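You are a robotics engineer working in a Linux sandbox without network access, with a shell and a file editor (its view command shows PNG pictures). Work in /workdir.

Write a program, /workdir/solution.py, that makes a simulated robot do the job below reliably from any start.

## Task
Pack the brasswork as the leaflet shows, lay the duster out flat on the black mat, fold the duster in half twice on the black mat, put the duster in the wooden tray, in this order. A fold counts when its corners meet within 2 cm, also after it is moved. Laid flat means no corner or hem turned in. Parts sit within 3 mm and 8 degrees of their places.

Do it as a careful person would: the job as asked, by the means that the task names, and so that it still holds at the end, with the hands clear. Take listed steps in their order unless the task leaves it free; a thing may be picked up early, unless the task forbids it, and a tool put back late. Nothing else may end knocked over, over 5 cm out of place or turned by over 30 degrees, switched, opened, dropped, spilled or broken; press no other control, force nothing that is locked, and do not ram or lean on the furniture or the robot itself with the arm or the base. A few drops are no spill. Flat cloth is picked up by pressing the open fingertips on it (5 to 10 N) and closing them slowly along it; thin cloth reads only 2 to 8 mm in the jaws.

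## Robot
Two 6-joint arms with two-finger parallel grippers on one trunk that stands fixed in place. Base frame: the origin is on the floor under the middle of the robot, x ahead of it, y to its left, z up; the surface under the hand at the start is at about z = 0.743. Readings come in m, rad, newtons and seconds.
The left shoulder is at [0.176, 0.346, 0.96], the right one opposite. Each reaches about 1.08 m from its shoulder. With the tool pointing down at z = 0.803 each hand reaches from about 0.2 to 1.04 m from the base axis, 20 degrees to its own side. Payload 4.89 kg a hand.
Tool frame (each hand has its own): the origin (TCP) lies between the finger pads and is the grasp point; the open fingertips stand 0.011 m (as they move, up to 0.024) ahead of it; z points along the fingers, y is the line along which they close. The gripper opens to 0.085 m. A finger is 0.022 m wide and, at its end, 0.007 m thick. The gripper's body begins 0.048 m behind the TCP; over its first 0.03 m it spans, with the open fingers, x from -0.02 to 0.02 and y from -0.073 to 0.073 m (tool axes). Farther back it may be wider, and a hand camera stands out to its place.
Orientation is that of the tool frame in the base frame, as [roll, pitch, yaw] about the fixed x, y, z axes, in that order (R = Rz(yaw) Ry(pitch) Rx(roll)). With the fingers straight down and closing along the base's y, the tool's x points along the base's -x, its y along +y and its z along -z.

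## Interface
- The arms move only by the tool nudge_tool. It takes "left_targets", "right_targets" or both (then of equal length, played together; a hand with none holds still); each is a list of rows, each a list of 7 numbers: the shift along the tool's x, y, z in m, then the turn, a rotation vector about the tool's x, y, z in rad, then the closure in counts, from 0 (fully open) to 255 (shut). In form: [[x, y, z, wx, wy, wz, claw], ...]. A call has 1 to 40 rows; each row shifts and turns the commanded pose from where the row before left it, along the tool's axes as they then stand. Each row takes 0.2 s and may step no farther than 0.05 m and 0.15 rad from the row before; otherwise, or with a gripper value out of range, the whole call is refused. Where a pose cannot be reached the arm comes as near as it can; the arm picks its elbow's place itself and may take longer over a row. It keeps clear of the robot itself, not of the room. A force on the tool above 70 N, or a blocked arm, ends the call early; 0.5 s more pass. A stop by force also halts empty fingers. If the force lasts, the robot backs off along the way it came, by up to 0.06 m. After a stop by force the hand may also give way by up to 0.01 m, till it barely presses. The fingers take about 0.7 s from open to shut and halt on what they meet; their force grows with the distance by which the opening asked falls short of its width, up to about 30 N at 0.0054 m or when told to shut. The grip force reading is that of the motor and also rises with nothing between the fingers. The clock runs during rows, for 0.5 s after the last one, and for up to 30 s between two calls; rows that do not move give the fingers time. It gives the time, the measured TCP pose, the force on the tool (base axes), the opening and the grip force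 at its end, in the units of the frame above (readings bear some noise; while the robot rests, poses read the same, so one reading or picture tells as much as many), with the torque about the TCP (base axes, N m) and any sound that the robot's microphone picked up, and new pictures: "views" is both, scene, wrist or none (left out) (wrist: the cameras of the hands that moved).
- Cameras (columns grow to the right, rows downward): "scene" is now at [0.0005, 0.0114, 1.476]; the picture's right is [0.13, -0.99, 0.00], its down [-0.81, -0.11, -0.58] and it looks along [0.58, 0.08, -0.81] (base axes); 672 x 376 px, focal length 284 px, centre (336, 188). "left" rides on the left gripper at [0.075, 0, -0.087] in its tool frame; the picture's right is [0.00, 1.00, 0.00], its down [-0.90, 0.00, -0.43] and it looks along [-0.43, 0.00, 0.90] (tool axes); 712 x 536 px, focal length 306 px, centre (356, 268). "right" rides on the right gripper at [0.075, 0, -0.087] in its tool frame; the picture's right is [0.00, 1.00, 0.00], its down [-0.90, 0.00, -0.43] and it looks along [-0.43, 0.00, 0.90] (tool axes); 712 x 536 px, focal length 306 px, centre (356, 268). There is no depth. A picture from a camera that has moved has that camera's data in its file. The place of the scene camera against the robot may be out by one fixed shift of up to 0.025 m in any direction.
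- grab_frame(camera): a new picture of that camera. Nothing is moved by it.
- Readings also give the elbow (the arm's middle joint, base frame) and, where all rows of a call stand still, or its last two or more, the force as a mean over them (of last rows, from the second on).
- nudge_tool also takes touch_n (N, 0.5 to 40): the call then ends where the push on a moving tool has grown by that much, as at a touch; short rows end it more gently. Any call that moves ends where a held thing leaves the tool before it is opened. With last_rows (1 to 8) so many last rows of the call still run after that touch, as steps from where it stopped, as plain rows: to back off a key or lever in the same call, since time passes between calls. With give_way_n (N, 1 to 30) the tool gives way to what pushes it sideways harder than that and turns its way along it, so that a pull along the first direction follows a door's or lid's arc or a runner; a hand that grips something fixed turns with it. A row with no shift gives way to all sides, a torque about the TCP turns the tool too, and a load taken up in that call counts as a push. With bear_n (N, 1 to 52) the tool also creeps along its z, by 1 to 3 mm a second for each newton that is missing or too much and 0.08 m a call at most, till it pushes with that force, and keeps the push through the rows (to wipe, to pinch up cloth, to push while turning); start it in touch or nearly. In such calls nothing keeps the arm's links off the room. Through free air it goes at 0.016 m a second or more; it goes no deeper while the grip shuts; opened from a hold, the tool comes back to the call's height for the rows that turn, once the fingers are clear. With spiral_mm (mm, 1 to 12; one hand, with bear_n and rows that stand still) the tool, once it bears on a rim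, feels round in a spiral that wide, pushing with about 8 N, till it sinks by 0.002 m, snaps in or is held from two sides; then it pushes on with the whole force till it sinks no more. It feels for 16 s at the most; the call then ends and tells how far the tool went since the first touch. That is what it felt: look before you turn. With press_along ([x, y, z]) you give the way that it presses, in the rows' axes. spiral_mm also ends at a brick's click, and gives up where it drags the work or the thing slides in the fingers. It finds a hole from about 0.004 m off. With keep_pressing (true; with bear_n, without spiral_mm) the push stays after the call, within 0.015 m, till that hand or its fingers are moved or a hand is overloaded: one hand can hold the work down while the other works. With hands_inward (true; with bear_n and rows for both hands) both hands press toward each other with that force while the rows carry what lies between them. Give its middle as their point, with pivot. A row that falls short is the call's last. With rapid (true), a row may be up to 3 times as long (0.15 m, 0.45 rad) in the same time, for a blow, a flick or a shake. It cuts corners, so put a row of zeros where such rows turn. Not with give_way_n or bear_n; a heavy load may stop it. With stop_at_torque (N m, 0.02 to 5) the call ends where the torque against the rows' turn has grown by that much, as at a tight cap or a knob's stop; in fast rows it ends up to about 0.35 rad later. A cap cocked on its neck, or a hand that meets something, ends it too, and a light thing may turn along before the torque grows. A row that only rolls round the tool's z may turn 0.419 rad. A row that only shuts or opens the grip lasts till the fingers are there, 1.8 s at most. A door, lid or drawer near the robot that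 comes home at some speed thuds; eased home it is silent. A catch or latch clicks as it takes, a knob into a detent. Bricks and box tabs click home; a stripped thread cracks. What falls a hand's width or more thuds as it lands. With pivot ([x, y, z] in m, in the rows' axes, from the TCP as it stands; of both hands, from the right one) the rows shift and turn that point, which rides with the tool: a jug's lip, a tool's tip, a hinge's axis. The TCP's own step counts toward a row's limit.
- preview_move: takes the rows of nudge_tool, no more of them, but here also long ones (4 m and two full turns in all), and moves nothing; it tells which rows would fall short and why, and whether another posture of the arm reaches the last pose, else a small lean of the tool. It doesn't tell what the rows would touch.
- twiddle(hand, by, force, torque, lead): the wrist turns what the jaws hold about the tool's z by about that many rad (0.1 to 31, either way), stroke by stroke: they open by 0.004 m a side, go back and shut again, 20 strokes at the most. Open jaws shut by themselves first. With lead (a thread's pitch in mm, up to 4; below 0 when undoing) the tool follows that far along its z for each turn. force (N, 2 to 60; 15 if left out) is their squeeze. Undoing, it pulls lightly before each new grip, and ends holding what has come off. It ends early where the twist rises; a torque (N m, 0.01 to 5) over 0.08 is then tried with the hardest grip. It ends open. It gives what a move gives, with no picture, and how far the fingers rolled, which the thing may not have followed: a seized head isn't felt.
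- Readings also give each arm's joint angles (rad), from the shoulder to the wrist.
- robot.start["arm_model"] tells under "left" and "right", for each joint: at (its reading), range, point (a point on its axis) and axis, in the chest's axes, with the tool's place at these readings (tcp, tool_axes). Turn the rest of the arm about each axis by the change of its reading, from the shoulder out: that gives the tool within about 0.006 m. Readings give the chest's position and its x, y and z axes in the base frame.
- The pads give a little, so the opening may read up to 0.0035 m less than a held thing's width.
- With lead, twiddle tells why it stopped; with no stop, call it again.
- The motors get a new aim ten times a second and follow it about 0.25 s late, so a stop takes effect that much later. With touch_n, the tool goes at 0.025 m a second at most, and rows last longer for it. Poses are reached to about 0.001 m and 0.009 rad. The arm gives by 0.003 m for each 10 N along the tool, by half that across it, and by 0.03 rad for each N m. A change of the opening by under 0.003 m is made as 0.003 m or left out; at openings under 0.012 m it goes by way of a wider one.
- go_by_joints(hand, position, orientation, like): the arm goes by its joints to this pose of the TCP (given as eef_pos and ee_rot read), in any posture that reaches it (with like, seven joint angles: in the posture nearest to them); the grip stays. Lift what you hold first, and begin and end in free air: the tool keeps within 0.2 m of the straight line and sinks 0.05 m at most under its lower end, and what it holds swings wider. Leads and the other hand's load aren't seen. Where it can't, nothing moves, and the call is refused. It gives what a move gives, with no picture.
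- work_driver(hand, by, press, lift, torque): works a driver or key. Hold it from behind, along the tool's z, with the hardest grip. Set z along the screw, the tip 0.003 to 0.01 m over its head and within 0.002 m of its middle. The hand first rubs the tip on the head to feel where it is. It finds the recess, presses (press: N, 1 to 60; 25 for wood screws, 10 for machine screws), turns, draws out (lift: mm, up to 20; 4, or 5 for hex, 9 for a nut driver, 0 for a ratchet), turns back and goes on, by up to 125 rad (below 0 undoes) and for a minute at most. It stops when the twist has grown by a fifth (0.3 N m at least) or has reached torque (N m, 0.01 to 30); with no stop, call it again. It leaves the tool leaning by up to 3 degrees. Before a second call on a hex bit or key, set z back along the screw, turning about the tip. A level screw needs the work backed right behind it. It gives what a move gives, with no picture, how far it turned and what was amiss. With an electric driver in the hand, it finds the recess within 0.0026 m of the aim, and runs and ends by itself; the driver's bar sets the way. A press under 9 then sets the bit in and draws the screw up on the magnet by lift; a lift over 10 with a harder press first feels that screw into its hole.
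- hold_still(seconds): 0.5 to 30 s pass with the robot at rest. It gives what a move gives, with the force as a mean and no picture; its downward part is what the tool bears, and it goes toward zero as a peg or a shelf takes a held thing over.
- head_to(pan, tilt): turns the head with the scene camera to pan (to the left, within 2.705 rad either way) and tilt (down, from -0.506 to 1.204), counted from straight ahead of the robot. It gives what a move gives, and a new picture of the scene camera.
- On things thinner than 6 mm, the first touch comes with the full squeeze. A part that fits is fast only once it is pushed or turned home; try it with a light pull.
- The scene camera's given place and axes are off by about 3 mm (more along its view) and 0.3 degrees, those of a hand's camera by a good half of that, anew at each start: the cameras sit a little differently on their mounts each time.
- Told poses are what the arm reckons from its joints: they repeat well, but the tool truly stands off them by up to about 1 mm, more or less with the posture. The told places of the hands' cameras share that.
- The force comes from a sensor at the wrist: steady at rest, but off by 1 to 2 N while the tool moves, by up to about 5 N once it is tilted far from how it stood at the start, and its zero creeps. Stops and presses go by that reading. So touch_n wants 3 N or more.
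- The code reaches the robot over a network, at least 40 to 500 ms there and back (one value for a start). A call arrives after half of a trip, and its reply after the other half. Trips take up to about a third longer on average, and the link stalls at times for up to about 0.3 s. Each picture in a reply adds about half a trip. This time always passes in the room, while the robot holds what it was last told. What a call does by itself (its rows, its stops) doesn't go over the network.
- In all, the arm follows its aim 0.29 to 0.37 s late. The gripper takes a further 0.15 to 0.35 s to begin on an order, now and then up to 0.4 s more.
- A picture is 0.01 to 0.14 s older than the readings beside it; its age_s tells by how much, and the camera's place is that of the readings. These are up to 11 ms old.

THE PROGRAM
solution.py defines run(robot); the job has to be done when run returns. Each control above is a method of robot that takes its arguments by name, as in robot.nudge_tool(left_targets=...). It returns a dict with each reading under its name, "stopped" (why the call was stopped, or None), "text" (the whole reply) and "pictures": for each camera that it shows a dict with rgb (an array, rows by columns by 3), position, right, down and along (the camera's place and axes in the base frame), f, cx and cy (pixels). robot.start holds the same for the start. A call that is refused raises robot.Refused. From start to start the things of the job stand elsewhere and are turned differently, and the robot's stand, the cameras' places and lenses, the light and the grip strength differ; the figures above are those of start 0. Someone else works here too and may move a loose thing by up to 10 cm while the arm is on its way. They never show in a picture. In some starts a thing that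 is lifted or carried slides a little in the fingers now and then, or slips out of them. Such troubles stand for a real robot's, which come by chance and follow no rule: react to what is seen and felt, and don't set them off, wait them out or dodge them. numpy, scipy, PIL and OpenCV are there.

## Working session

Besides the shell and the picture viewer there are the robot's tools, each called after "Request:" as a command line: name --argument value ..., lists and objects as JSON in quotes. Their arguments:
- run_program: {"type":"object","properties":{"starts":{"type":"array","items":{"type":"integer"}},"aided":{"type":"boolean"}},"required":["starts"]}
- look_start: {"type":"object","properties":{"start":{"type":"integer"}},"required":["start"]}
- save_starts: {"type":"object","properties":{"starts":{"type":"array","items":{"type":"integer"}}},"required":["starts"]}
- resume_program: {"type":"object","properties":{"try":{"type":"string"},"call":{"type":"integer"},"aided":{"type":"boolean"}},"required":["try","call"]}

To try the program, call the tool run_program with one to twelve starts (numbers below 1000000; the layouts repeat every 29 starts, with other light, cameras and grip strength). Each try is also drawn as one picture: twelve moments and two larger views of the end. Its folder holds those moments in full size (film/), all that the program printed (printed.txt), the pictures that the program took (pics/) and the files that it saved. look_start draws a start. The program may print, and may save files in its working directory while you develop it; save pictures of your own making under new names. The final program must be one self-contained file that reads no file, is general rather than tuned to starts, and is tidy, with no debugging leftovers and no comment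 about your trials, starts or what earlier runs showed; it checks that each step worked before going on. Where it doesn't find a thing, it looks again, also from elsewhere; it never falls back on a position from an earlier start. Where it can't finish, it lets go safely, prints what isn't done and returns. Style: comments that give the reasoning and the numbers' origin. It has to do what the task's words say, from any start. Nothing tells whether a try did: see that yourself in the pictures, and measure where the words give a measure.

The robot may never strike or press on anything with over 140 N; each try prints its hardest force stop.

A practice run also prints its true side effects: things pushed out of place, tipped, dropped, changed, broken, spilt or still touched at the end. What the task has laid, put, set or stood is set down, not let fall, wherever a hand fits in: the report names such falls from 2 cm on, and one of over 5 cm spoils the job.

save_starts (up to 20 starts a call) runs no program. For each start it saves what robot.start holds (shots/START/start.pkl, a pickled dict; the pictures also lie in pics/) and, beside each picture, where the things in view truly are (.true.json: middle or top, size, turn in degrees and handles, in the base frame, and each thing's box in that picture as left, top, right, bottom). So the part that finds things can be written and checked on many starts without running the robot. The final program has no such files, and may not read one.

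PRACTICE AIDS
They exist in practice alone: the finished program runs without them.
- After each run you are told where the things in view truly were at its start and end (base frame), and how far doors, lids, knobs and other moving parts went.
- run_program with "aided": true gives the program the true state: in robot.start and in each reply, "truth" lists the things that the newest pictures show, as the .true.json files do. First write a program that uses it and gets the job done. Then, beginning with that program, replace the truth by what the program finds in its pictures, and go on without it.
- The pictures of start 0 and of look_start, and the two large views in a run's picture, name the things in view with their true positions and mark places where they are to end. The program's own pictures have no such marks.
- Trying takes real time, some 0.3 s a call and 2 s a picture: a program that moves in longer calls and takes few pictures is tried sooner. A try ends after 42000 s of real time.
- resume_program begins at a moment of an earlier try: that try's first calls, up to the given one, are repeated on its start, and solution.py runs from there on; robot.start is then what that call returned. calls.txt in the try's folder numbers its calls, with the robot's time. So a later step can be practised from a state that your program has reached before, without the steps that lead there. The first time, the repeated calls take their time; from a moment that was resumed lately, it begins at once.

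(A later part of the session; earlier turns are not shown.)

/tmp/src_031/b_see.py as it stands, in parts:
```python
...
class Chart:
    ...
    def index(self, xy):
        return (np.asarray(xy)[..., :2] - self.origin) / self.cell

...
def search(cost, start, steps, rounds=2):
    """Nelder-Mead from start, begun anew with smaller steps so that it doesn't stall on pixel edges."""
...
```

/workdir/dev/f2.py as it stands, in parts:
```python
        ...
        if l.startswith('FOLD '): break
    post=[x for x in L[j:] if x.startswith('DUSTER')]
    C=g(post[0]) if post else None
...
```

```bash
cd /workdir && sed -i "s/post=\[x for x in L\[j:\] if x.startswith('DUSTER')\]/post=[x for x in L[j:] if x.startswith('DUSTER') and 'note' not in x]/" dev/f2.py && python dev/f2.py runs/02[678]* | cut -c1-100; for s in 218 224; do sed -n '/^FOLD1/,/^FOLD2/p' runs/028_start$s/log.txt | grep '^DUSTER\|^SEE' | cut -c1-140 | head -8; grep '^SEE' runs/028_start$s/log.txt | tail -4; done; diff <(sed -n '/    def fold(self/,/def corners/p' runs/028_start218/solution.py) <(sed -n '/    def fold(self/,/def corners/p' src/f_duster.py); diff <(grep -A1 '^QUARTER\|^SINGLE' runs/028_start218/solution.py) <(grep -A1 '^QUARTER\|^SINGLE' src/f_duster.py)
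```

```text
026 145 st (-13,10) R n4 fy-5/-5 g4.7 fz2 | L n5 fy+2/+1 g2.7 fz9 True  (19,2)(2,6)
026 148 st (-13,11) R n4 fy+0/+0 g2.9 fz1 | L n4 fy-6/-7 g3.6 fz9 True  (14,-1)(1,13)
026 150 st (-12,8) R n5 fy-1/+0 g4.8 fz0 | L n3 fy-4/+0 g3.2 fz6 True  (14,9)(1,4)
026 154 st (-8,10) R n3 fy-4/-5 g10.4 fz4 | L n3 fy-6/-7 g4.0 fz7 True  (4,-18)(4,3)
026 156 st (-7,8) R n5 fy+0/-5 g4.8 fz17 | L n5 fy+1/+1 g4.0 fz8 True  (-1,8)(-7,11)
026 160 st (-9,11) R n4 fy-3/+0 g3.1 fz5 | L n5 fy-2/-2 g4.0 fz7 True  (21,12)(5,28)
026 164 st (-10,9) R n4 fy-5/+0 g4.5 fz47 | L n5 fy+1/-3 g2.0 fz6 True  (7,19)(-6,14)
026 165 st (-11,11) R n2 fy-1/-7 g3.7 fz3 | L n4 fy-7/+0 g3.7 fz6 True  (4,-4)(-1,14)
026 167 st (-5,8) R n5 fy+2/+0 g4.4 fz56 | L n3 fy-3/-2 g4.0 fz9 True  (13,32)(-1,29)
026 168 st  R n3 fy-5/-1 g9.5 fz2 | L n4 fy-3/+0 g2.7 fz6 True  
026 171 st (-12,7) R n5 fy+2/+0 g4.4 fz23 | L n5 fy+1/+2 g2.7 fz9 True  (16,8)(2,2)
026 173 st (-6,9) R n4 fy-1/-3 g3.0 fz1 | L n5 fy-6/-6 g2.2 fz10 True  (1,-12)(1,3)
027 175 st (-4,2) R n4 fy+0/+0 g8.7 fz10 | L n1 fy-13/-12 g2.7 fz8 True  (12,23)(0,17)
027 176 st (-3,7) R n5 fy+0/+0 g4.9 fz0 | L n4 fy+0/+0 g7.2 fz6 True  (11,17)(5,17)
027 178 st (-6,8) R n3 fy-1/-11 g5.1 fz7 | L n4 fy-1/+0 g3.2 fz9 True  (6,27)(-3,19)
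027 180 st (0,5) R n4 fy-1/-1 g16.7 fz24 False (7,-379)(6,-378)
027 181 st (-2,7) R n4 fy+0/-1 g5.2 fz11 | L n3 fy-11/-10 g3.2 fz6 True  (0,-7)(2,8)
027 182 st (-4,7) R n4 fy-1/+3 g15.2 fz5 False (18,-376)(6,-374)
027 183 st (-7,8) R n4 fy-4/-1 g3.9 fz-1 | L n4 fy+0/+0 g6.3 fz5 True  (-2,-6)(-4,3)
027 184 st (-3,8) R n3 fy-11/-14 g4.8 fz1 | L n5 fy+1/+0 g3.5 fz13 True  (18,9)(-4,0)
027 186 st (-6,8) R n5 fy-5/-8 g4.8 fz2 | L n5 fy+1/-2 g2.8 fz5 True  (26,9)(0,7)
027 187 st (-6,9) R n4 fy-2/-3 g4.8 fz8 | L n4 fy+1/-1 g3.2 fz8 True  (-5,-8)(-5,4)
027 197 st (-3,3) R n4 fy+0/+0 g4.7 fz7 | L n5 fy-3/-5 g3.7 fz9 True  (11,5)(-1,2)
027 198 st (-11,8) R n5 fy-3/-3 g4.8 fz4 | L n3 fy-9/-10 g3.1 fz7 True  (7,16)(2,8)
028 203 st (-8,7) R n4 fy+0/-1 g3.5 fz0 | L n4 fy-11/-10 g1.9 fz12 True  (3,21)(-2,13)
028 206 st (-6,6) R n5 fy+0/+1 g4.4 fz28 | L n4 fy-7/-8 g2.9 fz9 True  (26,-11)(1,1)
028 208 st (-6,3) R n4 fy+0/+0 g4.7 fz22 | L n4 fy-2/+0 g2.9 fz6 True  (0,-9)(0,-4)
028 214 st (-7,6) R n4 fy-1/-1 g4.9 fz1 | L n5 fy-8/-11 g6.5 fz9 True  (16,-1)(-1,3)
028 217 st (-7,5) R n4 fy+0/+0 g4.3 fz18 | L n3 fy-11/-11 g4.3 fz10 True  (-12,-11)(-10,2)
028 218 st (-15,10) R n4 fy+0/-1 g11.6 fz6 | L n4 fy-1/+0 g8.7 fz8 True  (61,40)(29,42)
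028 219 st (-8,6) R n5 fy+1/+0 g5.6 fz1 | L n4 fy+0/+1 g6.1 fz8 True  (16,-15)(7,-4)
028 220 st (-5,5) R n1 fy-12/-12 g5.2 fz8 | L n5 fy-4/-5 g3.2 fz8 True  (-4,17)(-1,11)
028 222 st (-2,8) R n1 fy-14/-10 g7.7 fz5 | L n5 fy-2/-2 g9.0 fz8 True  (-5,-14)(-1,-3)
028 224 st (0,6) R n3 fy-11/-12 g4.7 fz6 | L n5 fy-6/-9 g3.2 fz8 True  (84,31)(35,31)
028 229 st (-7,-5) R n4 fy+1/-1 g4.0 fz7 | L n5 fy+0/-8 g2.2 fz7 True  (10,-2)(3,10)
028 231 st (-1,6) R n4 fy-4/-1 g5.2 fz3 | L n4 fy-1/+0 g3.2 fz9 True  (4,-13)(3,-6)
DUSTER note r released v06 [390,233,744] [411,234,760] [396,242,747] [399,234,746] top 0.78 open 0.26 MISS 03:9 12:21 01:26 23:9 max 26
DUSTER note l stroke v07 [390,233,744] [425,255,755] [396,248,744] [399,234,746] top 0.779 open 0.26 MISS 03:9 12:32 01:43 23:14 max 43
DUSTER note l stroke v08 [390,233,744] [451,272,754] [420,275,744] [419,254,744] top 0.792 open 0.24 MISS 03:36 12:33 01:73 23:21 max 73
DUSTER close mat v09 [390,233,744] [451,273,753] [419,275,744] [418,254,744] top 0.791 open 0.24 MISS 03:35 12:33 01:73 23:21 max 73
DUSTER note l stroke v10 [390,233,744] [453,269,747] [419,272,750] [420,257,744] top 0.783 open 0.23 MISS 03:38 12:34 01:73 23:16 max 73
DUSTER close mat v11 [390,233,744] [453,269,748] [419,272,749] [420,257,744] top 0.786 open 0.24 MISS 03:38 12:34 01:73 23:16 max 73
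DUSTER close mat v12 [390,233,744] [419,282,748] [383,269,745] [396,258,744] top 0.791 open 0.24 MISS 03:26 12:38 01:57 23:17 max 57
DUSTER close mat v13 [390,233,744] [410,281,749] [382,270,744] [394,255,744] top 0.801 open 0.25 MISS 03:22 12:30 01:52 23:19 max 52
SEE v00 [392,244] [400,-138] [779,-133] [768,247] area 0.991 yaw 0.02
SEE v04 [393,249] [393,-131] [587,-151] [578,244] area 0.507 yaw -0.01
SEE v14 [389,271] [360,86] [567,90] [583,244] area 0.241 yaw -0.09
SEE v16 [400,-281] [423,-448] [609,-467] [601,-277] area 0.245 yaw 0.02
DUSTER note r released v06 [343,192,744] [343,180,755] [343,188,748] [344,187,746] top 0.774 open 0.27 MISS 03:5 12:11 01:16 23:2 max 16
DUSTER note l stroke v07 [343,192,744] [375,212,748] [351,204,745] [346,190,746] top 0.778 open 0.26 MISS 03:4 12:25 01:38 23:15 max 38
DUSTER note l stroke v08 [343,192,744] [428,223,744] [378,223,744] [354,201,745] top 0.794 open 0.22 MISS 03:14 12:50 01:90 23:33 max 90
DUSTER close mat v09 [343,192,744] [427,223,744] [378,223,744] [354,201,745] top 0.793 open 0.23 MISS 03:14 12:49 01:90 23:33 max 90
DUSTER note l stroke v10 [344,193,744] [442,230,744] [392,228,749] [367,213,744] top 0.784 open 0.22 MISS 03:30 12:50 01:105 23:30 max 105
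DUSTER close mat v11 [344,193,744] [442,230,744] [391,228,749] [367,213,744] top 0.785 open 0.23 MISS 03:30 12:51 01:105 23:29 max 105
DUSTER close mat v12 [344,192,744] [445,252,744] [395,252,746] [365,222,744] top 0.812 open 0.22 MISS 03:37 12:50 01:117 23:42 max 117
SEE v13 [393,252] [320,93] [481,35] [561,170] area 0.217 yaw -0.44
SEE v04 [341,192] [350,-189] [541,-203] [527,191] area 0.502 yaw 0.01
SEE v13 [393,252] [320,93] [481,35] [561,170] area 0.217 yaw -0.44
SEE v15 [373,-351] [383,-494] [592,-468] [567,-362] area 0.195 yaw 0.08
SEE v16 [362,-328] [390,-514] [541,-435] [551,-330] area 0.199 yaw 0.15
1,6c1,4
<     def fold(self, outline, pairs, layers):
<         """Carries two corners over to two others: {hand: (from, to)}."""
<         arms = self.arms
<         holds, ends = [], []
<         tab = P['tab'][layers - 1]
<         (a, a2), (b, b2) = (outline.corners[list(pair)] for pair in pairs.values())
---
>     def fold(self, outline, fold):
>         """Makes this fold; returns False, with the edge back in its place, if the hands lost or missed it."""
>         arms, tab, layers = self.arms, fold.gather.tab, fold.gather.layers
>         (a, a2), (b, b2) = (outline.corners[list(pair)] for pair in fold.corners)
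8,14c6,13
<         close = layers == 2
<         for hand, corner, other, target, other_target in zip(pairs, (a, b), (b, a), (a2, b2), (b2, a2)):
<             along = P['along'][layers - 1] if hand == RIGHT or not close else 0.025
<             pin = outline.edge(corner + along * unit(other - corner), -inward) + tab * inward
<             holds.append(Hold(hand, pin, inward, {RIGHT: 0.32, LEFT: -0.26}[hand] if close else 0.0))
<             ends.append(target + along * unit(other_target - target) - inward * (tab + P['short'][layers - 1][hand == LEFT])
<                         + (not close) * P['stagger'] * unit(b2 - a2))
---
>         holds, ends = [], []
>         for k, (hand, corner, other, target, other_target) in enumerate([(RIGHT, a, b, a2, b2), (LEFT, b, a, b2, a2)]):
>             edge = outline.edge(corner + fold.along[k] * unit(other - corner), -inward)
>             holds.append(Hold(hand, edge + tab * inward, inward, fold.pitch[k]))
>             ends.append(target + fold.along[k] * unit(other_target - target) - inward * (tab + fold.short[k])
>                         + fold.stagger * unit(b2 - a2))
>         if fold is QUARTER:
>             arms.withdraw({LEFT: self.parked(LEFT)}, CLEAR_Z)
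16,18c15
<             if close and count == 0:
<                 arms.withdraw({LEFT: self.parked(LEFT)}, CLEAR_Z)
<             if not self.take(hold, layers, tab):
---
>             if not self.take(hold, fold.gather):
21,24c18
<             self.note(hold, 'shut')
<         self.peek(holds, 'taken')
<         level = MAT_Z + 0.004 * layers
<         low = level + P['high']
---
>         low = 0.006 + 0.004 * layers  # the fingertips end just clear of the layers under them
26,45c20,22
<         def route(hold, end):
<             return [hold.pose(at(hold.pin + share * (end - hold.pin), MAT_Z + share * (low - MAT_Z) + 0.005 * (share < 1) + P['arc'][layers - 1] * np.sin(np.pi * share)), 0.0,
<                               -0.25 * (1 - share)) for share in np.linspace(0, 1, 9)[1:]]
<         routes = {hold.hand: route(hold, end) for hold, end in zip(holds, ends)}
<         arms.move({hand: own[:2] for hand, own in routes.items()}, step=0.018)
<         self.note(holds[0], 'lifted')
<         if not self.holding(holds) or (close and self.left_behind(holds[0], a, unit(b - a))):
<             arms.move({hand: own[:1] for hand, own in routes.items()}, step=0.018)
<             self.put_back(holds)
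<             return False
<         arms.move({hand: own[2:5] for hand, own in routes.items()}, step=0.018)
<         self.note(holds[0], 'over')
<         arms.move({hand: own[5:] for hand, own in routes.items()}, step=0.018)
<         self.peek(holds, 'carried')
<         self.release(holds, [at(end, low) for end in ends], P['release'][layers - 1])
<         if not close:
<             self.unroll(holds, ends, tab + 0.002, level + 0.003)
<         self.lift(pairs)
<         self.note(holds[0], 'released')
<         return True
---
>         def pose(hold, end, share):
>             height = share * low + 0.005 * (share < 1) + fold.arc * np.sin(np.pi * share)
>             return hold.pose(at(hold.pin + share * (end - hold.pin), MAT_Z + height), 0.0, -0.25 * (1 - share))
47c24,38
<     # Folding
---
>         def carry(eighths):
>             arms.move({hold.hand: [pose(hold, end, k / 8) for k in eighths] for hold, end in zip(holds, ends)},
>                       step=0.018)
>         for stage in ([1, 2], [3, 4, 5], [6, 7, 8]):
>             carry(stage)
>             missed = fold is QUARTER and stage[0] == 1 and self.left_behind(holds[0], a, unit(b - a))
>             if missed or not self.holding(holds):
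>                 carry(range(stage[-1] - 1, 0, -1))
>                 self.put_back(holds)
>                 return False
>         self.release(holds, [at(end, MAT_Z + low) for end in ends], fold.gap)
>         if fold is HALF:  # on the second fold it would push the top layers out of line
>             self.unroll(holds, ends, tab + 0.002)
>         self.lift([RIGHT, LEFT])
>         return True
0a1,5
> SINGLE, DOUBLE, THICK = Gather(1, 0.035, 12, 0.013), Gather(2, 0.043, 12, 0.023), Gather(4, 0.065, 14, 0.0)
> 
> --
> QUARTER = Fold(DOUBLE, ((NEAR_RIGHT, NEAR_LEFT), (FAR_RIGHT, FAR_LEFT)), along=(0.06, 0.025), short=(0.003, 0.003),
>                pitch=(0.32, -0.26), arc=0.11, gap=0.045, stagger=0.0)
```

```bash
cd /workdir && for r in 010 012 014 016 017 018 019 020 021 023 024 025 026 027 028; do f=$(ls -d runs/${r}_* | head -1); echo "$r: $(grep -h "^P = \|^P\[\|P.update\|'along'" $f/solution.py | cut -c1-260 | head -5)"; done; ls runs/031_start235 runs/031_start235/pics | head -60
```

```text
010: 
012: 
014: P = dict(lean=0.7, release=0.04, arc=0.085, layer=LAYER, short=0.0, apart=0.25, carry=0.085)
    P.update({0: {}, 3: dict(release=0.06), 9: {}, 11: dict(layer=0.0017), 15: dict(lean=0.35), 19: dict(arc=0.06), 20: dict(layer=0.0017, release=0.025),
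016: P = dict(lean=0.7, release=0.04, arc=0.085, layer=LAYER, short=0.0, apart=0.25, carry=0.085)
    P.update({0: {}, 3: dict(release=0.06), 9: {}, 11: dict(layer=0.0017), 15: dict(lean=0.35), 19: dict(arc=0.06), 20: dict(layer=0.0017, release=0.025),
017: P = dict(lean=-0.5, release=0.05, arc=0.085, layer=LAYER, short=0.0, apart=0.25, carry=0.085, high=0.008, push=0.085, tab=0.065)
    P.update({0: dict(lean=-0.5, high=0.008), 3: dict(lean=-0.5, high=0.018), 19: dict(lean=0, high=0.008), 22: dict(lean=0, high=0.018),
018: P = dict(lean=-0.5, release=0.05, arc=0.085, layer=LAYER, short=0.0, apart=0.25, carry=0.085, high=0.008, push=0.085, tab=0.065)
    P.update(dict(zip(('tab', 'lean', 'push'), {0: (0.025, 0, 0.05), 3: (0.033, 0, 0.05), 19: (0.042, 0, 0.05), 22: (0.025, 0.5, 0.03), 11: (0.033, 0.5, 0.03), 28: (0.042, 0.5, 0.03),
019: P = dict(lean=0.0, release=0.035, arc=0.085, short=0.008, carry=0.085, high=0.006, tab=(0.037, 0.045, 0.065), force=14, iron=7, aside=0.0, slidegap=0.012, way=(0.7, 0.7), far=0.07)
    P.update(V[n])
020: P = dict(lean=0.0, release=0.035, arc=0.085, short=0.003, carry=0.085, high=0.006, tab=(0.035, 0.043, 0.055), force=12, iron=7, aside=0.0, slidegap=0.012, along=(0.06, 0.06))
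            along = P['along'][layers - 1] if corner[0] < other[0] or not close else 0.025
        if close and P['along'][1] > 0.07:
                hold.pitch = 0.45 + 3 * (P['along'][1] - 0.028)
            holds[0].pitch, holds[1].pitch = 0.28 + 2 * (P['along'][1] - 0.028), -0.22 - 2 * (P['along'][1] - 0.028)
021: P = dict(lean=(0.0, 0.0), release=0.035, arc=0.085, short=(0.003, -0.003), carry=0.11, high=0.006, tab=(0.035, 0.043, 0.055), force=12, iron=7, slidegap=0.012, along=(0.07, 0.06),
            along = P['along'][layers - 1] if hand == RIGHT or not close else 0.025
                hold.pitch = 0.45 + 3 * (P['along'][1] - 0.035)
            holds[0].pitch, holds[1].pitch = 0.26 + 2 * (P['along'][1] - 0.028), -0.2 - 2 * (P['along'][1] - 0.028)
    P.update(V)
023: P = dict(release=0.035, arc=0.085, short=(0.003, 0.0), carry=0.11, high=0.006, tab=(0.035, 0.043, 0.055), force=12, iron=7, slidegap=0.012, along=(0.07, 0.06),
            along = P['along'][layers - 1] if hand == RIGHT or not close else 0.025
    P.update([dict(), dict(drag=3, inset=0.02), dict(drag=6, inset=0.035)][n % 3])
024: P = dict(release=0.035, arc=0.085, short=(0.003, 0.004), carry=0.11, high=0.006, tab=(0.035, 0.043, 0.05), force=12, iron=7, slidegap=0.012, along=(0.07, 0.06),
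            along = P['along'][layers - 1] if hand == RIGHT or not close else 0.025
    P.update([dict(twist=True), dict(), dict(tab=(0.035, 0.036, 0.045), stretch=0.006), dict(eased={1: 0.013, 2: 0.017, 4: 0.02}, extra={1: 0, 2: 0, 4: 0}, arc2=0.11)][n % 4])
025: P = dict(release=0.035, arc=0.085, short=(0.003, 0.004), carry=0.11, high=0.006, tab=(0.035, 0.043, 0.055), force=12, iron=7, slidegap=0.012, along=(0.07, 0.06),
            along = P['along'][layers - 1] if hand == RIGHT or not close else 0.025
    P.update([dict(endrows=0), dict(), dict(twist=True, endrows=0)][V])
    P.update([dict(), dict(cap=0.5), dict(tab=(0.035, 0.043, 0.04)), dict(cap=0.08)][S])
026: P = dict(release=(0.035, 0.035), arc=(0.085, 0.11), short=(0.003, -0.001), carry=0.085, high=0.006, tab=(0.035, 0.043, 0.065), force={1: 12, 2: 12, 4: 14},
            along = P['along'][layers - 1] if hand == RIGHT or not close else 0.025
    P.update([dict(), dict(tab=(0.035, 0.055, 0.065), force={1: 10, 2: 9, 4: 14}, release=(0.035, 0.045))][A])
    P.update([dict(), dict(carry=0.05)][B])
027: P = dict(release=(0.035, 0.045), arc=(0.085, 0.11), short=((0.008, 0.001), (0.003, 0.003)), carry=0.085, high=0.006, tab=(0.035, 0.043, 0.065), force={1: 12, 2: 12, 4: 14},
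            along = P['along'][layers - 1] if hand == RIGHT or not close else 0.025
    P.update(VA[A]); P.update(VB[B])
028: P = dict(release=(0.035, 0.045), arc=(0.085, 0.11), short=((0.008, 0.001), (0.003, 0.003)), carry=0.085, high=0.006, tab=(0.035, 0.043, 0.065), force={1: 12, 2: 12, 4: 14},
            along = P['along'][layers - 1] if hand == RIGHT or not close else 0.025
    P.update(VA[A], tray=True)
runs/031_start235:
calls.txt
film
film.png
pics
printed.txt
solution.py

runs/031_start235/pics:
000_left.json
000_left.png
000_right.json
000_right.png
000_scene.json
000_scene.png
003_left.json
003_left.png
006_left.json
006_left.png
008_left.json
008_left.png
011_left.json
011_left.png
013_left.json
013_left.png
017_left.json
017_left.png
020_left.json
020_left.png
025_left.json
025_left.png
045_left.json
045_left.png
049_left.json
049_left.png
073_left.json
073_left.png
077_left.json
077_left.png
098_left.json
098_left.png
101_left.json
101_left.png
118_left.json
118_left.png
121_left.json
121_left.png
141_left.json
141_left.png
144_left.json
144_left.png
160_left.json
160_left.png
163_right.json
163_right.png
167_right.json
167_right.png
170_right.json
170_right.png
181_left.json
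```

```bash
cd /workdir && python - <<'EOF'
import pickle,numpy as np,cv2,re,glob
ims=[];ims2=[]
for D in sorted(glob.glob('runs/034*')):
    L=open(D+'/log.txt').read().split('\n'); b=L.index('FOLD1')
    n=int(re.search(r'SEE v(\d+)',[l for l in L[:b] if l.startswith('SEE')][-1]).group(1))
    if D.endswith('247'): n=16
    for v,o in ((n+1,ims),(n+2,ims2)):
        p=pickle.load(open(f'{D}/v{v:02d}.pkl','rb')); im=np.ascontiguousarray(p['pic']['rgb'][::-1,::-1,::-1][130:500,200:560] if o is ims else p['pic']['rgb'][::-1,::-1,::-1][130:500,280:640]); cv2.putText(im,f'{D[-3:]}',(10,30),0,1,(0,0,255),2); o.append(im)
cv2.imwrite('/tmp/m.png',np.vstack([np.hstack(ims[i:i+4]) for i in range(0,12,4)]))
cv2.imwrite('/tmp/m2.png',np.vstack([np.hstack(ims2[i:i+4]) for i in range(0,12,4)]))
EOF
```

```text
(no output)
```

View /tmp/m.png

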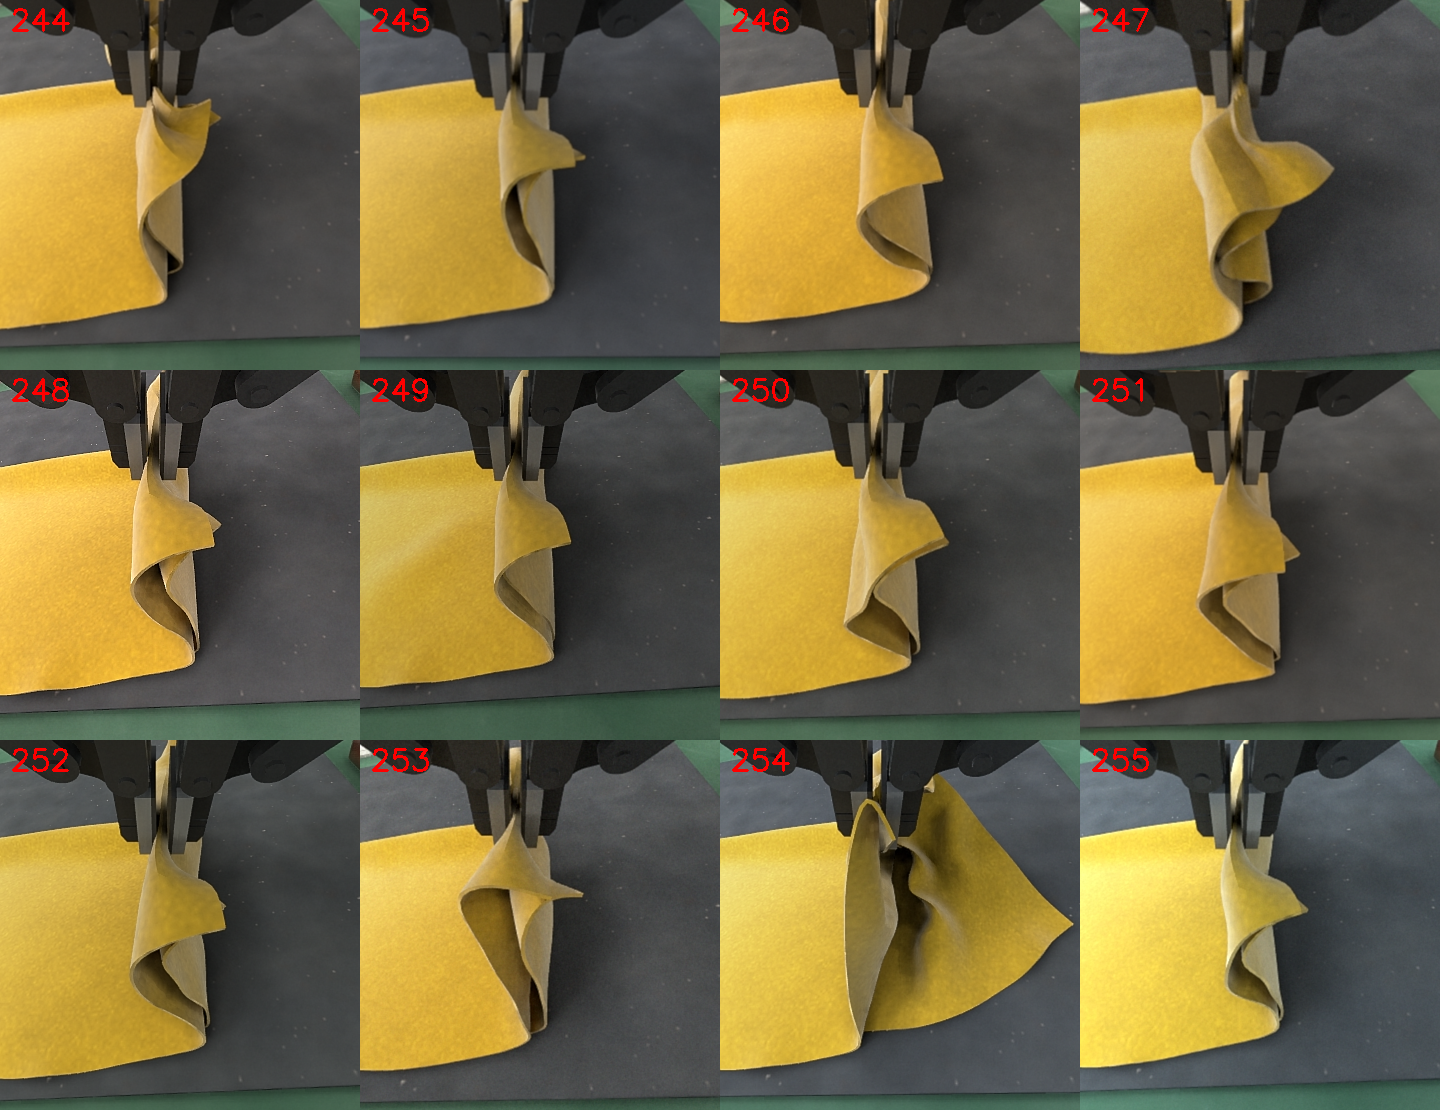

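View /tmp/m2.png

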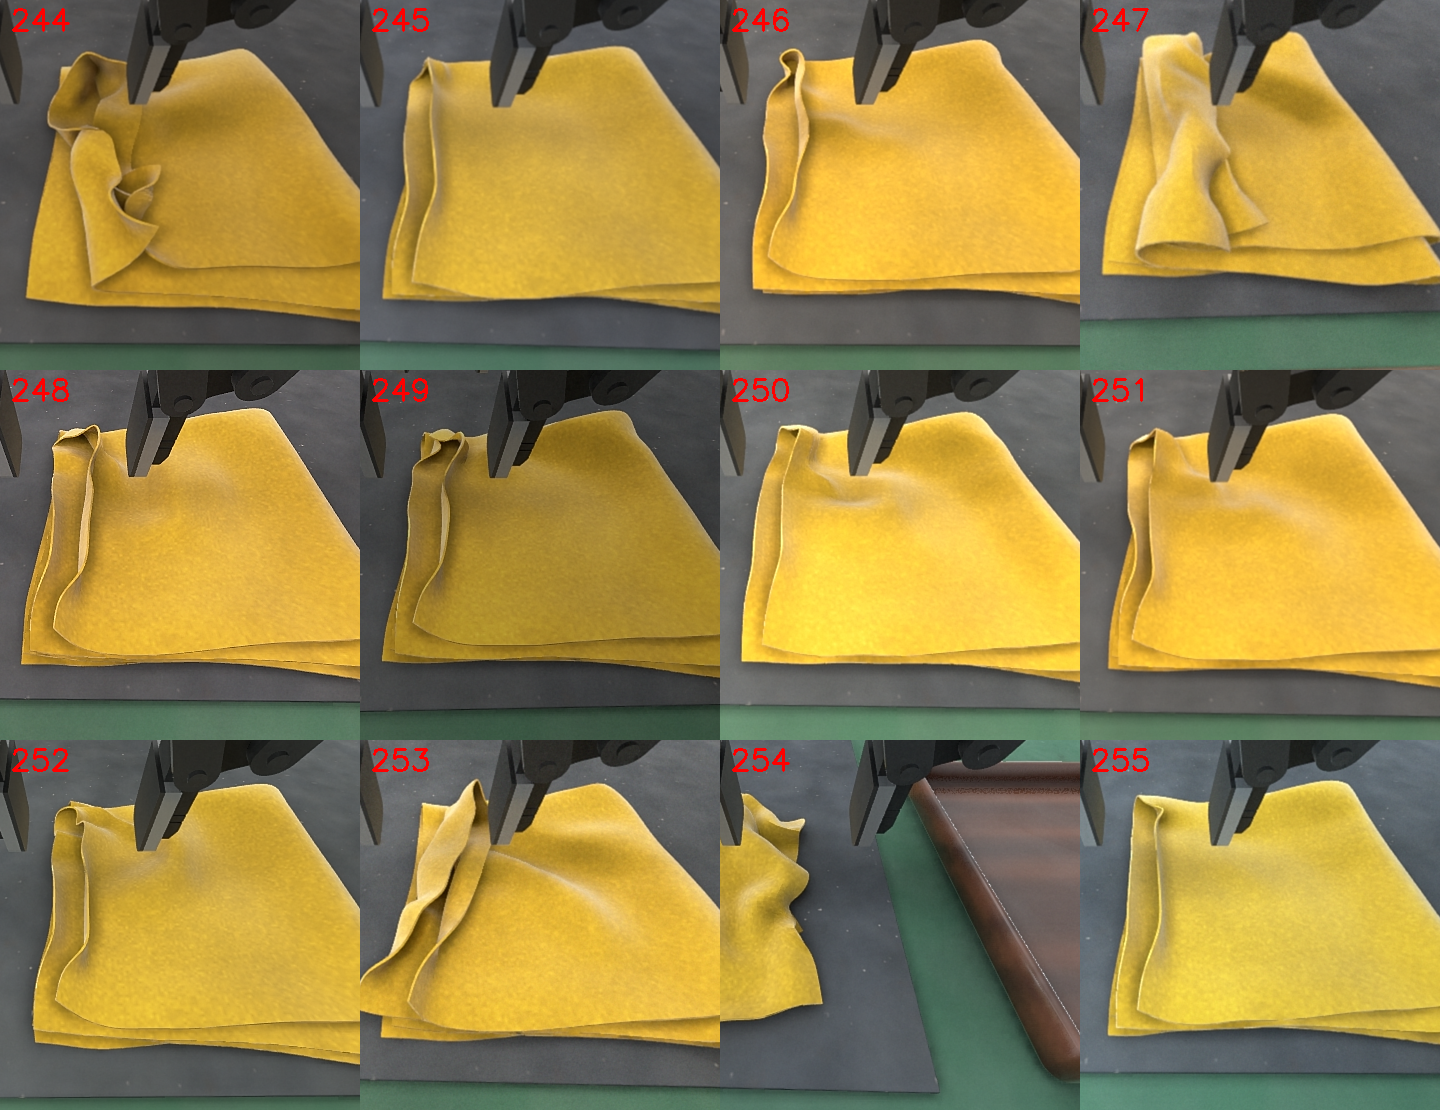

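```bash
cd /workdir && cat > dev/bal.py <<'EOF'
import sys,re,numpy as np
for D in sys.argv[1:]:
    L=open(D+'/log.txt').read().split('\n')
    if 'FOLD1' not in L: continue
    k=L.index('FOLD1'); seg=[]
    for l in L[k:]:
        if 'nudge' in l: seg.append(l)
        if l.startswith('TAKE'):
            o=[]
            for s in seg:
                if 'bear_n' not in s: continue
                pa=eval(re.search(r"'press_along': (\[.*?\])",s).group(1)); p=[float(x) for x in re.search(r'[LR]\[\d+\] \[(.*?)\]',s).group(1).split()]; F=eval(re.search(r'F(\[.*?\])',s).group(1)); gap=float(re.search(r'gap ([\d.]+)',s).group(1))*1000
                o.append('%3d z%.1f f%+d%s'%(abs(pa[1])*1000,p[2]*1000-760,F[1],'' if gap>45 else '*'))
            s=seg[-1]; p=[float(x) for x in re.search(r'[LR]\[\d+\] \[(.*?)\]',s).group(1).split()]
            print(D[-3:],'R' if ' R[' in s else 'L',' |'.join(o),' END z%.1f'%(p[2]*1000-760),re.search(r'F\[.*?\]',s).group(0),s[s.index('gap'):][:10]); seg=[]
        if l.startswith('FOLD '): break
EOF
python dev/bal.py runs/034*
```

```text
244 R  57 z6.1 f+0 | 45 z6.3 f-2 | 39 z5.9 f-2 | 26 z5.9 f-2 | 19 z6.0 f+1 | 18 z8.6 f+0* |  6 z9.7 f+0*  END z14.3 F[-5.2, 3.7, 18.0] gap 0.0032
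244 L  57 z7.2 f-2 | 46 z7.1 f-2 | 42 z6.6 f-1 | 23 z6.5 f-1 |  8 z6.4 f-2 |  1 z8.5 f-12* |  0 z9.5 f-10*  END z9.8 F[-0.2, -7.9, 9.2] gap 0.0022
245 R  59 z6.7 f-1 | 48 z6.6 f-1 | 43 z6.4 f-2 | 25 z6.4 f+0 | 21 z8.9 f+0* | 25 z9.7 f+4*  END z10.4 F[1.9, 0.3, 4.5] gap 0.0038
245 L  57 z5.6 f+0 | 44 z6.0 f-1 | 35 z6.0 f-2 | 25 z5.9 f-2 | 20 z7.9 f+0* | 21 z9.3 f+0*  END z9.7 F[2.0, -3.4, 7.7] gap 0.0029
246 R  56 z6.7 f-3 | 46 z6.7 f-2 | 45 z5.9 f-3 | 21 z5.7 f-1 | 16 z7.9 f+0* | 28 z9.2 f-4*  END z10.3 F[0.7, -1.5, 3.8] gap 0.0045
246 L  60 z5.8 f+0 | 44 z6.3 f-2 | 39 z6.0 f-1 | 24 z5.7 f-1 | 17 z5.7 f+0 | 11 z8.6 f+1* | 10 z9.9 f+0*  END z10.2 F[-2.6, -3.1, 10.8] gap 0.0036
247 R  52 z6.8 f-3 | 54 z6.6 f-2 | 41 z6.1 f-1 | 23 z6.2 f-1 | 18 z8.2 f-9* |  3 z9.2 f-13*  END z10.7 F[-0.9, -1.4, 1.7] gap 0.0061
247 L  53 z7.1 f-2 | 44 z7.1 f-2 | 41 z6.7 f-3 | 23 z6.7 f-1 | 19 z6.6 f+0 | 12 z9.4 f+0* |  5 z10.7 f+0*  END z10.9 F[-1.3, -6.3, 10.5] gap 0.0000
248 R  58 z6.9 f-1 | 47 z6.5 f-2 | 34 z6.5 f-2 | 28 z6.3 f+0 | 19 z8.6 f-3* | 19 z9.9 f+0*  END z10.0 F[-4.8, -2.1, 15.2] gap 0.0053
248 L  60 z6.1 f-2 | 40 z6.4 f-3 | 35 z6.2 f-2 | 28 z6.2 f-2 | 18 z8.2 f-7* |  6 z9.4 f-10*  END z9.6 F[-0.4, -7.1, 9.7] gap 0.0026
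249 R  54 z6.1 f-3 | 44 z6.6 f-3 | 41 z6.3 f-3 | 31 z8.3 f-6* | 28 z9.3 f-11*  END z10.1 F[1.4, -2.1, 1.7] gap 0.0050
249 L  58 z6.6 f-2 | 45 z6.6 f-2 | 39 z6.3 f-1 | 25 z6.2 f+0 | 13 z8.3 f-5* | 10 z9.5 f-9*  END z10.2 F[-0.3, -4.6, 9.5] gap 0.0043
250 R  49 z6.7 f-1 | 49 z6.5 f-3 | 38 z6.1 f-4 | 28 z6.1 f-4 | 19 z8.4 f-3* | 16 z9.4 f-3*  END z10.8 F[-1.1, -1.1, 4.0] gap 0.0047
250 L  62 z6.1 f-1 | 42 z6.5 f-2 | 39 z6.2 f-3 | 23 z8.6 f-10* | 26 z9.8 f-5*  END z10.1 F[-0.8, -5.1, 10.3] gap 0.0037
251 R  60 z6.6 f+0 | 39 z6.6 f-1 | 45 z6.1 f-3 | 24 z6.0 f-1 | 19 z8.1 f+2* | 23 z9.4 f+1*  END z10.4 F[0.0, -0.6, 19.5] gap 0.0043
251 L  60 z5.1 f-1 | 42 z5.6 f-1 | 36 z5.3 f-2 | 26 z5.4 f-1 | 26 z7.7 f-8* |  6 z8.7 f-10*  END z8.9 F[0.0, -5.4, 10.9] gap 0.0029
252 R  52 z6.4 f-2 | 49 z6.6 f-1 | 34 z6.3 f+0 | 26 z6.3 f-1 | 21 z6.2 f+1 | 16 z8.7 f+1* |  6 z10.1 f+0*  END z10.8 F[0.9, -0.6, 3.2] gap 0.0048
252 L  57 z5.7 f-1 | 46 z5.5 f-1 | 37 z5.7 f-2 | 23 z5.8 f-1 | 15 z5.7 f+1 | 13 z8.1 f+1* |  8 z9.5 f+0*  END z9.7 F[1.7, -3.3, 9.8] gap 0.0027
253 R  58 z6.5 f-4 | 46 z9.0 f-13* | 66 z10.4 f-13*  END z10.1 F[-0.9, -3.0, -0.4] gap 0.0040
253 L  55 z6.3 f-2 | 40 z6.7 f-2 | 44 z6.4 f-1 | 28 z6.3 f+0 | 17 z8.1 f-10* |  3 z9.1 f-12*  END z9.6 F[0.1, -4.9, 9.9] gap 0.0065
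254 R  59 z6.6 f-1 | 46 z6.5 f-1 | 43 z6.5 f-1 | 28 z6.3 f+0 | 21 z6.4 f+2 | 16 z8.9 f+3* |  6 z9.7 f+3*  END z10.6 F[1.1, 0.1, 9.1] gap 0.0032
254 L  62 z6.3 f-2 | 45 z6.2 f-2 | 37 z5.7 f-2 | 17 z5.6 f-2 | 17 z6.4 f-3 |  3 z8.6 f+0* |  5 z9.1 f-9*  END z9.2 F[0.8, -6.4, 7.2] gap 0.0024
255 R  56 z6.4 f-1 | 44 z6.4 f-1 | 44 z6.1 f-1 | 30 z6.2 f+0 | 21 z8.5 f+0* | 23 z9.5 f+0*  END z10.0 F[-8.8, -3.0, 18.2] gap 0.0045
255 L  57 z6.6 f-1 | 44 z7.0 f-1 | 40 z6.7 f-3 | 26 z6.6 f-3 | 21 z8.9 f+0* | 20 z10.2 f+0*  END z10.9 F[-0.9, -1.9, 7.0] gap 0.0039
```

```bash
cd /workdir && sed -n 95,100p runs/034_start244/calls.txt | cut -c1-400; grep -l -i 'share\|torque' runs/*/log.txt | head -40; cat dev/tk2.py | head -30
```

```text
95 222.1 s nudge_tool
96 223.9 s nudge_tool
97 225.7 s nudge_tool
98 227.4 s nudge_tool
99 229.4 s nudge_tool
100 232.0 s nudge_tool
runs/013_start0/log.txt
runs/016_start0/log.txt
runs/016_start11/log.txt
runs/016_start19/log.txt
runs/016_start22/log.txt
runs/016_start28/log.txt
runs/016_start3/log.txt
runs/016_start9/log.txt
runs/017_start0/log.txt
runs/017_start11/log.txt
runs/017_start15/log.txt
runs/017_start19/log.txt
runs/017_start26/log.txt
runs/017_start28/log.txt
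runs/017_start3/log.txt
runs/017_start9/log.txt
runs/018_start0/log.txt
runs/018_start11/log.txt
runs/018_start15/log.txt
runs/018_start19/log.txt
runs/018_start20/log.txt
runs/018_start22/log.txt
runs/018_start23/log.txt
runs/018_start26/log.txt
runs/018_start28/log.txt
runs/018_start3/log.txt
runs/018_start5/log.txt
runs/018_start8/log.txt
runs/019_start0/log.txt
runs/019_start11/log.txt
runs/019_start15/log.txt
runs/019_start18/log.txt
runs/019_start19/log.txt
runs/019_start20/log.txt
runs/019_start22/log.txt
runs/019_start3/log.txt
runs/019_start5/log.txt
runs/019_start9/log.txt
runs/020_start1/log.txt
runs/020_start10/log.txt
import sys,re
for D in sys.argv[1:]:
    L=open(D+'/log.txt').read().split('\n')
    if 'FOLD1' not in L: continue
    i=L.index('FOLD1'); out=[]
    for k in range(i,len(L)):
        if L[k].startswith('TAKE'):
            calls=[l for l in L[max(i,k-9):k] if 'nudge' in l][-4:]
            s=''
            for l in calls:
                m=re.search(r' ([LR])\[(\d+)\] \[.*?\] F\[(.*?)\] gap ([\d.]+)',l)
                F=[float(x) for x in m.group(3).split(',')]
                s+=' %s%s%s:%.0f/%.1f'%(m.group(1),'b' if 'bear' in l else '',m.group(2),F[2],1000*float(m.group(4)))+('!'+re.search(r'at (\d+) N',l).group(1) if 'limit' in l else '')
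            out.append(s+(' X' if 'False' in L[k] else ''))
    print(D[5:].replace('_start','/'),' |'.join(out))
```

```bash
cd /workdir && grep -l -i 'share' runs/*/log.txt | cut -c6-8 | uniq -c; grep -i -B1 'share' runs/020_start1/log.txt | sed "s/'press_along': \[[^]]*\]//" | cut -c1-170 | head -50; for f in $(grep -l -i 'share' runs/02*/log.txt | head -24); do echo $f $(grep -i '^share\|^load\|  share' $f | awk '{print $2}' | tr '\n' ' '); done
```

```text
     10 019
     12 020
     12 025
  #39 nudge_tool {'bear_n': 12} R[7] [ 0.8069 -0.0924  0.7654] F[-0.8, -1.5, 13.2] gap 0.0455 t=70.6
    share -0.431632977006614 0.0017
  #40 nudge_tool {'bear_n': 12} R[3] [ 0.8056 -0.0923  0.7654] F[0.2, -2.3, 11.5] gap 0.0453 t=72.0
    share 0.7945690500627214 0.0006999999999999999
  #41 nudge_tool {'bear_n': 12} R[3] [ 0.8067 -0.092   0.7654] F[0.7, -2.7, 11.3] gap 0.0453 t=73.5
    share -0.35969427757361544 0.0017
--
  #47 nudge_tool {'bear_n': 12} L[7] [0.8077 0.1982 0.7649] F[-1.6, 0.5, 10.9] gap 0.0453 t=92.2
    share -0.37898740388963204 0.0017
--
  #72 nudge_tool {'bear_n': 12} R[7] [ 0.4861 -0.1219  0.7645] F[-4.7, -2.3, 12.3] gap 0.0531 t=130.5
    share -0.9932135980434771 0.0034
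  #73 nudge_tool {'bear_n': 12} R[3] [ 0.4863 -0.1206  0.7645] F[-4.9, -3.0, 12.4] gap 0.0529 t=131.9
    share -0.5889313446842641 0.0024
  #74 nudge_tool {'bear_n': 12} R[3] [ 0.4861 -0.1201  0.7644] F[-2.4, 0.1, 11.4] gap 0.0529 t=133.3
    share -0.5054241303446974 0.0013999999999999998
  #75 nudge_tool {'bear_n': 12} R[3] [ 0.4866 -0.119   0.7642] F[-3.8, 1.4, 13.2] gap 0.0531 t=134.7
    share 0.44053791865629355 0.0006999999999999998
--
  #83 nudge_tool {'bear_n': 12} L[7] [ 0.6088 -0.1331  0.7638] F[-4.2, -0.6, 12.3] gap 0.0531 t=150.4
    share -0.6436068391324988 0.0034
  #84 nudge_tool {'bear_n': 12} L[3] [ 0.6094 -0.132   0.7638] F[-6.7, -2.1, 12.8] gap 0.0529 t=151.8
    share -0.3283317461308039 0.0024
--
  #111 nudge_tool {'bear_n': 12} R[7] [0.5357 0.0784 0.7633] F[1.1, -2.8, 13.1] gap 0.0655 t=195.0
    share -1.1190115838016406 0.0068
  #112 nudge_tool {'bear_n': 12} R[3] [0.5358 0.0781 0.7634] F[3.0, -2.6, 12.3] gap 0.0655 t=196.4
    share -1.1901391727346722 0.0058
  #113 nudge_tool {'bear_n': 12} R[3] [0.5358 0.0789 0.763 ] F[6.6, -1.4, 10.3] gap 0.0651 t=197.8
    share -1.1386114185221548 0.0048
  #114 nudge_tool {'bear_n': 12} R[3] [0.5349 0.0788 0.7624] F[7.8, -2.0, 12.3] gap 0.0655 t=199.2
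    share -0.6571922939417484 0.0040999999999999995
runs/020_start1/log.txt -0.431632977006614 0.7945690500627214 -0.35969427757361544 -0.37898740388963204 -0.9932135980434771 -0.5889313446842641 -0.5054241303446974 0.44053791865629355 -0.6436068391324988 -0.3283317461308039 -1.1190115838016406 -1.1901391727346722 -1.1386114185221548 -0.6571922939417484
runs/020_start10/log.txt 0.17298169840730987 0.22632050611474805 -0.9555047786717014 -0.9620115398733172 -0.26264149946755794 -0.7041667000524438 -0.7342999996611819 -0.7772382861772903 -0.6164862390104799
runs/020_start15/log.txt -0.4569088394851611 0.7925583864118896 -0.11466105550500455 -0.41212213123041147 0.21686488923961447 -1.211624477692725 -1.1865343325539397 -0.25136745577540953 -0.4611476007712527 -0.22214346757310063 -0.9511541404411266 -1.2956085799328458 -0.9277742978140667 -0.931467174210936
runs/020_start16/log.txt 0.06572620399340252 0.22089804759471546 -0.9796190240092468 -0.8130410048208132 -0.2975699497987796 -0.6584089805120825 -0.8954913304388092 -0.5127600021875717 0.26477753637538975 -0.7819899576837215 -0.8560808824297539 -0.8196536049450729 -0.7389297526671087
runs/020_start2/log.txt -0.6156074652332347 0.6629745700050564 -0.03148833199595104 -0.2885884638225294 -0.7136870459911967 -0.842579914854423 -0.1288710268549145 -0.9923925404301385 -1.0158849324576806 -0.1570084135830737 -0.9713997733074593 -0.9119206590732374 -0.8277567609864953 -0.8450923111704988
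runs/020_start20/log.txt -0.6458581625044227 -0.08943840650617998 -0.18598918632142078 -1.0336850717836459 -0.8297359345538368 -0.6825638138112554 0.4175792920941867 -0.8772316897814731 -0.9557944403793815 -0.7874047398285815 -0.860727944706809
runs/020_start23/log.txt -0.061177666983812676 -0.3265312129351698 -0.9348439862632437 -1.0979272083647091 -0.3529611781468368 -0.4986823892859407 -0.1281755224562303 -1.0030308364708491 -1.091923879101982 -1.0254786910099112 -0.8333944296292355
runs/020_start24/log.txt -0.2954065587282315 0.11582551344135483 -0.8178194337818102 -0.6918552735254844 0.41700664495772355 -0.10171293341538817 -0.702192126615065 -0.5774909295346817 -0.08909277511744243 -0.9464197438197736 -0.9749293356828915 -0.7946817097308484 -0.6664951508734879
runs/020_start26/log.txt -0.3079040845528629 -0.09850045255575125 -0.8915890984831505 -0.2819669058426153 -1.073840257642484 -0.7727104202800674 -0.41417398168735403 0.3681180807662664 -0.7602069861507316 -0.5228546198467688 -0.875081713634845 -0.73401289713527
runs/020_start4/log.txt -0.7136553240193116 0.5177996697163443 -0.26692211499391627 -0.02493100627519086 -0.6712927446810002 -0.675639315636495 -0.05114277766943657 -0.8759016191217666 -0.7084770761562706 -0.6455504868317398 -0.5203677858960625
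runs/020_start6/log.txt -0.13258100932756228 -0.14179538881195047 -1.1739062410661514 -1.1072406601100662 -0.140188647840405 -0.6136685891394498 -0.7213681884956386 -0.22508418490971077 -1.1631351546724515 -1.1094929374721632 -1.2028869322882951 -1.1378321213312241
runs/020_start7/log.txt -0.04877603518380218 0.17501618122977347 -1.2535208104003854 -0.8786102748709769 -0.6911293661789913 0.3384968194553344 -1.4580393180312736 -0.2571818845432896 -1.058977562577244 -0.9888360136860708 -0.8650962647972354 -0.1581947647724801
runs/025_start116/log.txt -0.17 -0.34 -0.98 -1.01 -1.07 -0.78 -1.11 -1.28 -1.20 -0.53 -1.12 -1.01 -0.62 0.01 -1.03 -1.22 -1.16 -0.46 -1.19 -0.91 -0.41 -0.14 -0.88 -1.00 -1.01 -0.52
runs/025_start117/log.txt 0.46 -0.88 -0.76 0.24 -0.09 -0.87 -0.87 -0.55 0.25 -0.82 -0.84 -1.22 -1.15 -0.92 -0.75 -0.20 -1.24 -0.90 -0.91 -0.57 -1.03 -1.07 -0.72 -0.45
runs/025_start118/log.txt -0.42 0.27 -0.01 -1.14 -1.12 -0.60 0.03 -1.34 -1.33 -0.41 0.42 -0.89 -0.95 0.22 -0.61 -0.57 -0.65 -0.62
runs/025_start120/log.txt -0.32 -0.13 -1.11 -0.96 -0.68 0.40 -0.05 -0.97 -0.73 -0.69 -0.68
runs/025_start121/log.txt 0.26 -0.37 -0.55 -0.48 0.38 -0.88 -0.81 -0.78 -0.77 -0.91 -1.07 -0.77 -0.88
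runs/025_start124/log.txt 0.22 0.24 -0.92 -0.76 -0.20 -0.54 -0.67 -0.06 -0.72 -0.81 -0.74 -0.61
runs/025_start126/log.txt -0.03 0.12 -0.97 -0.95 -0.64 -0.10 -1.37 -1.21 -0.98 -0.57 -0.80 -0.87 -0.97 -0.64
runs/025_start127/log.txt 0.25 -0.23 -1.73 -1.56 -1.00 -0.37 -1.12 -1.09 -1.06 -0.68 -1.47 -1.46 -0.84 -1.11
runs/025_start128/log.txt -0.29 -0.33 -1.18 -1.22 -0.36 -0.47 -0.40 -1.20 -1.01 -1.07 -0.88
runs/025_start129/log.txt -0.03 -0.18 -1.58 -1.50 -0.86 0.26 -1.05 -1.01 -0.87 -1.18 -0.95 -0.96 -0.97 -1.01
runs/025_start130/log.txt -0.34 -0.07 -0.93 -1.06 -0.75 0.36 -1.12 -1.06 -1.19 -0.82 -1.00 -0.97 -0.91 -0.89
runs/025_start137/log.txt 0.48 -0.75 -0.70 -0.37 0.13 -0.86 -0.77 -0.21 -1.09 -0.85 -0.51 0.40 -0.55 -0.71 -0.08 -0.95 -1.13 -1.11 -0.98
```

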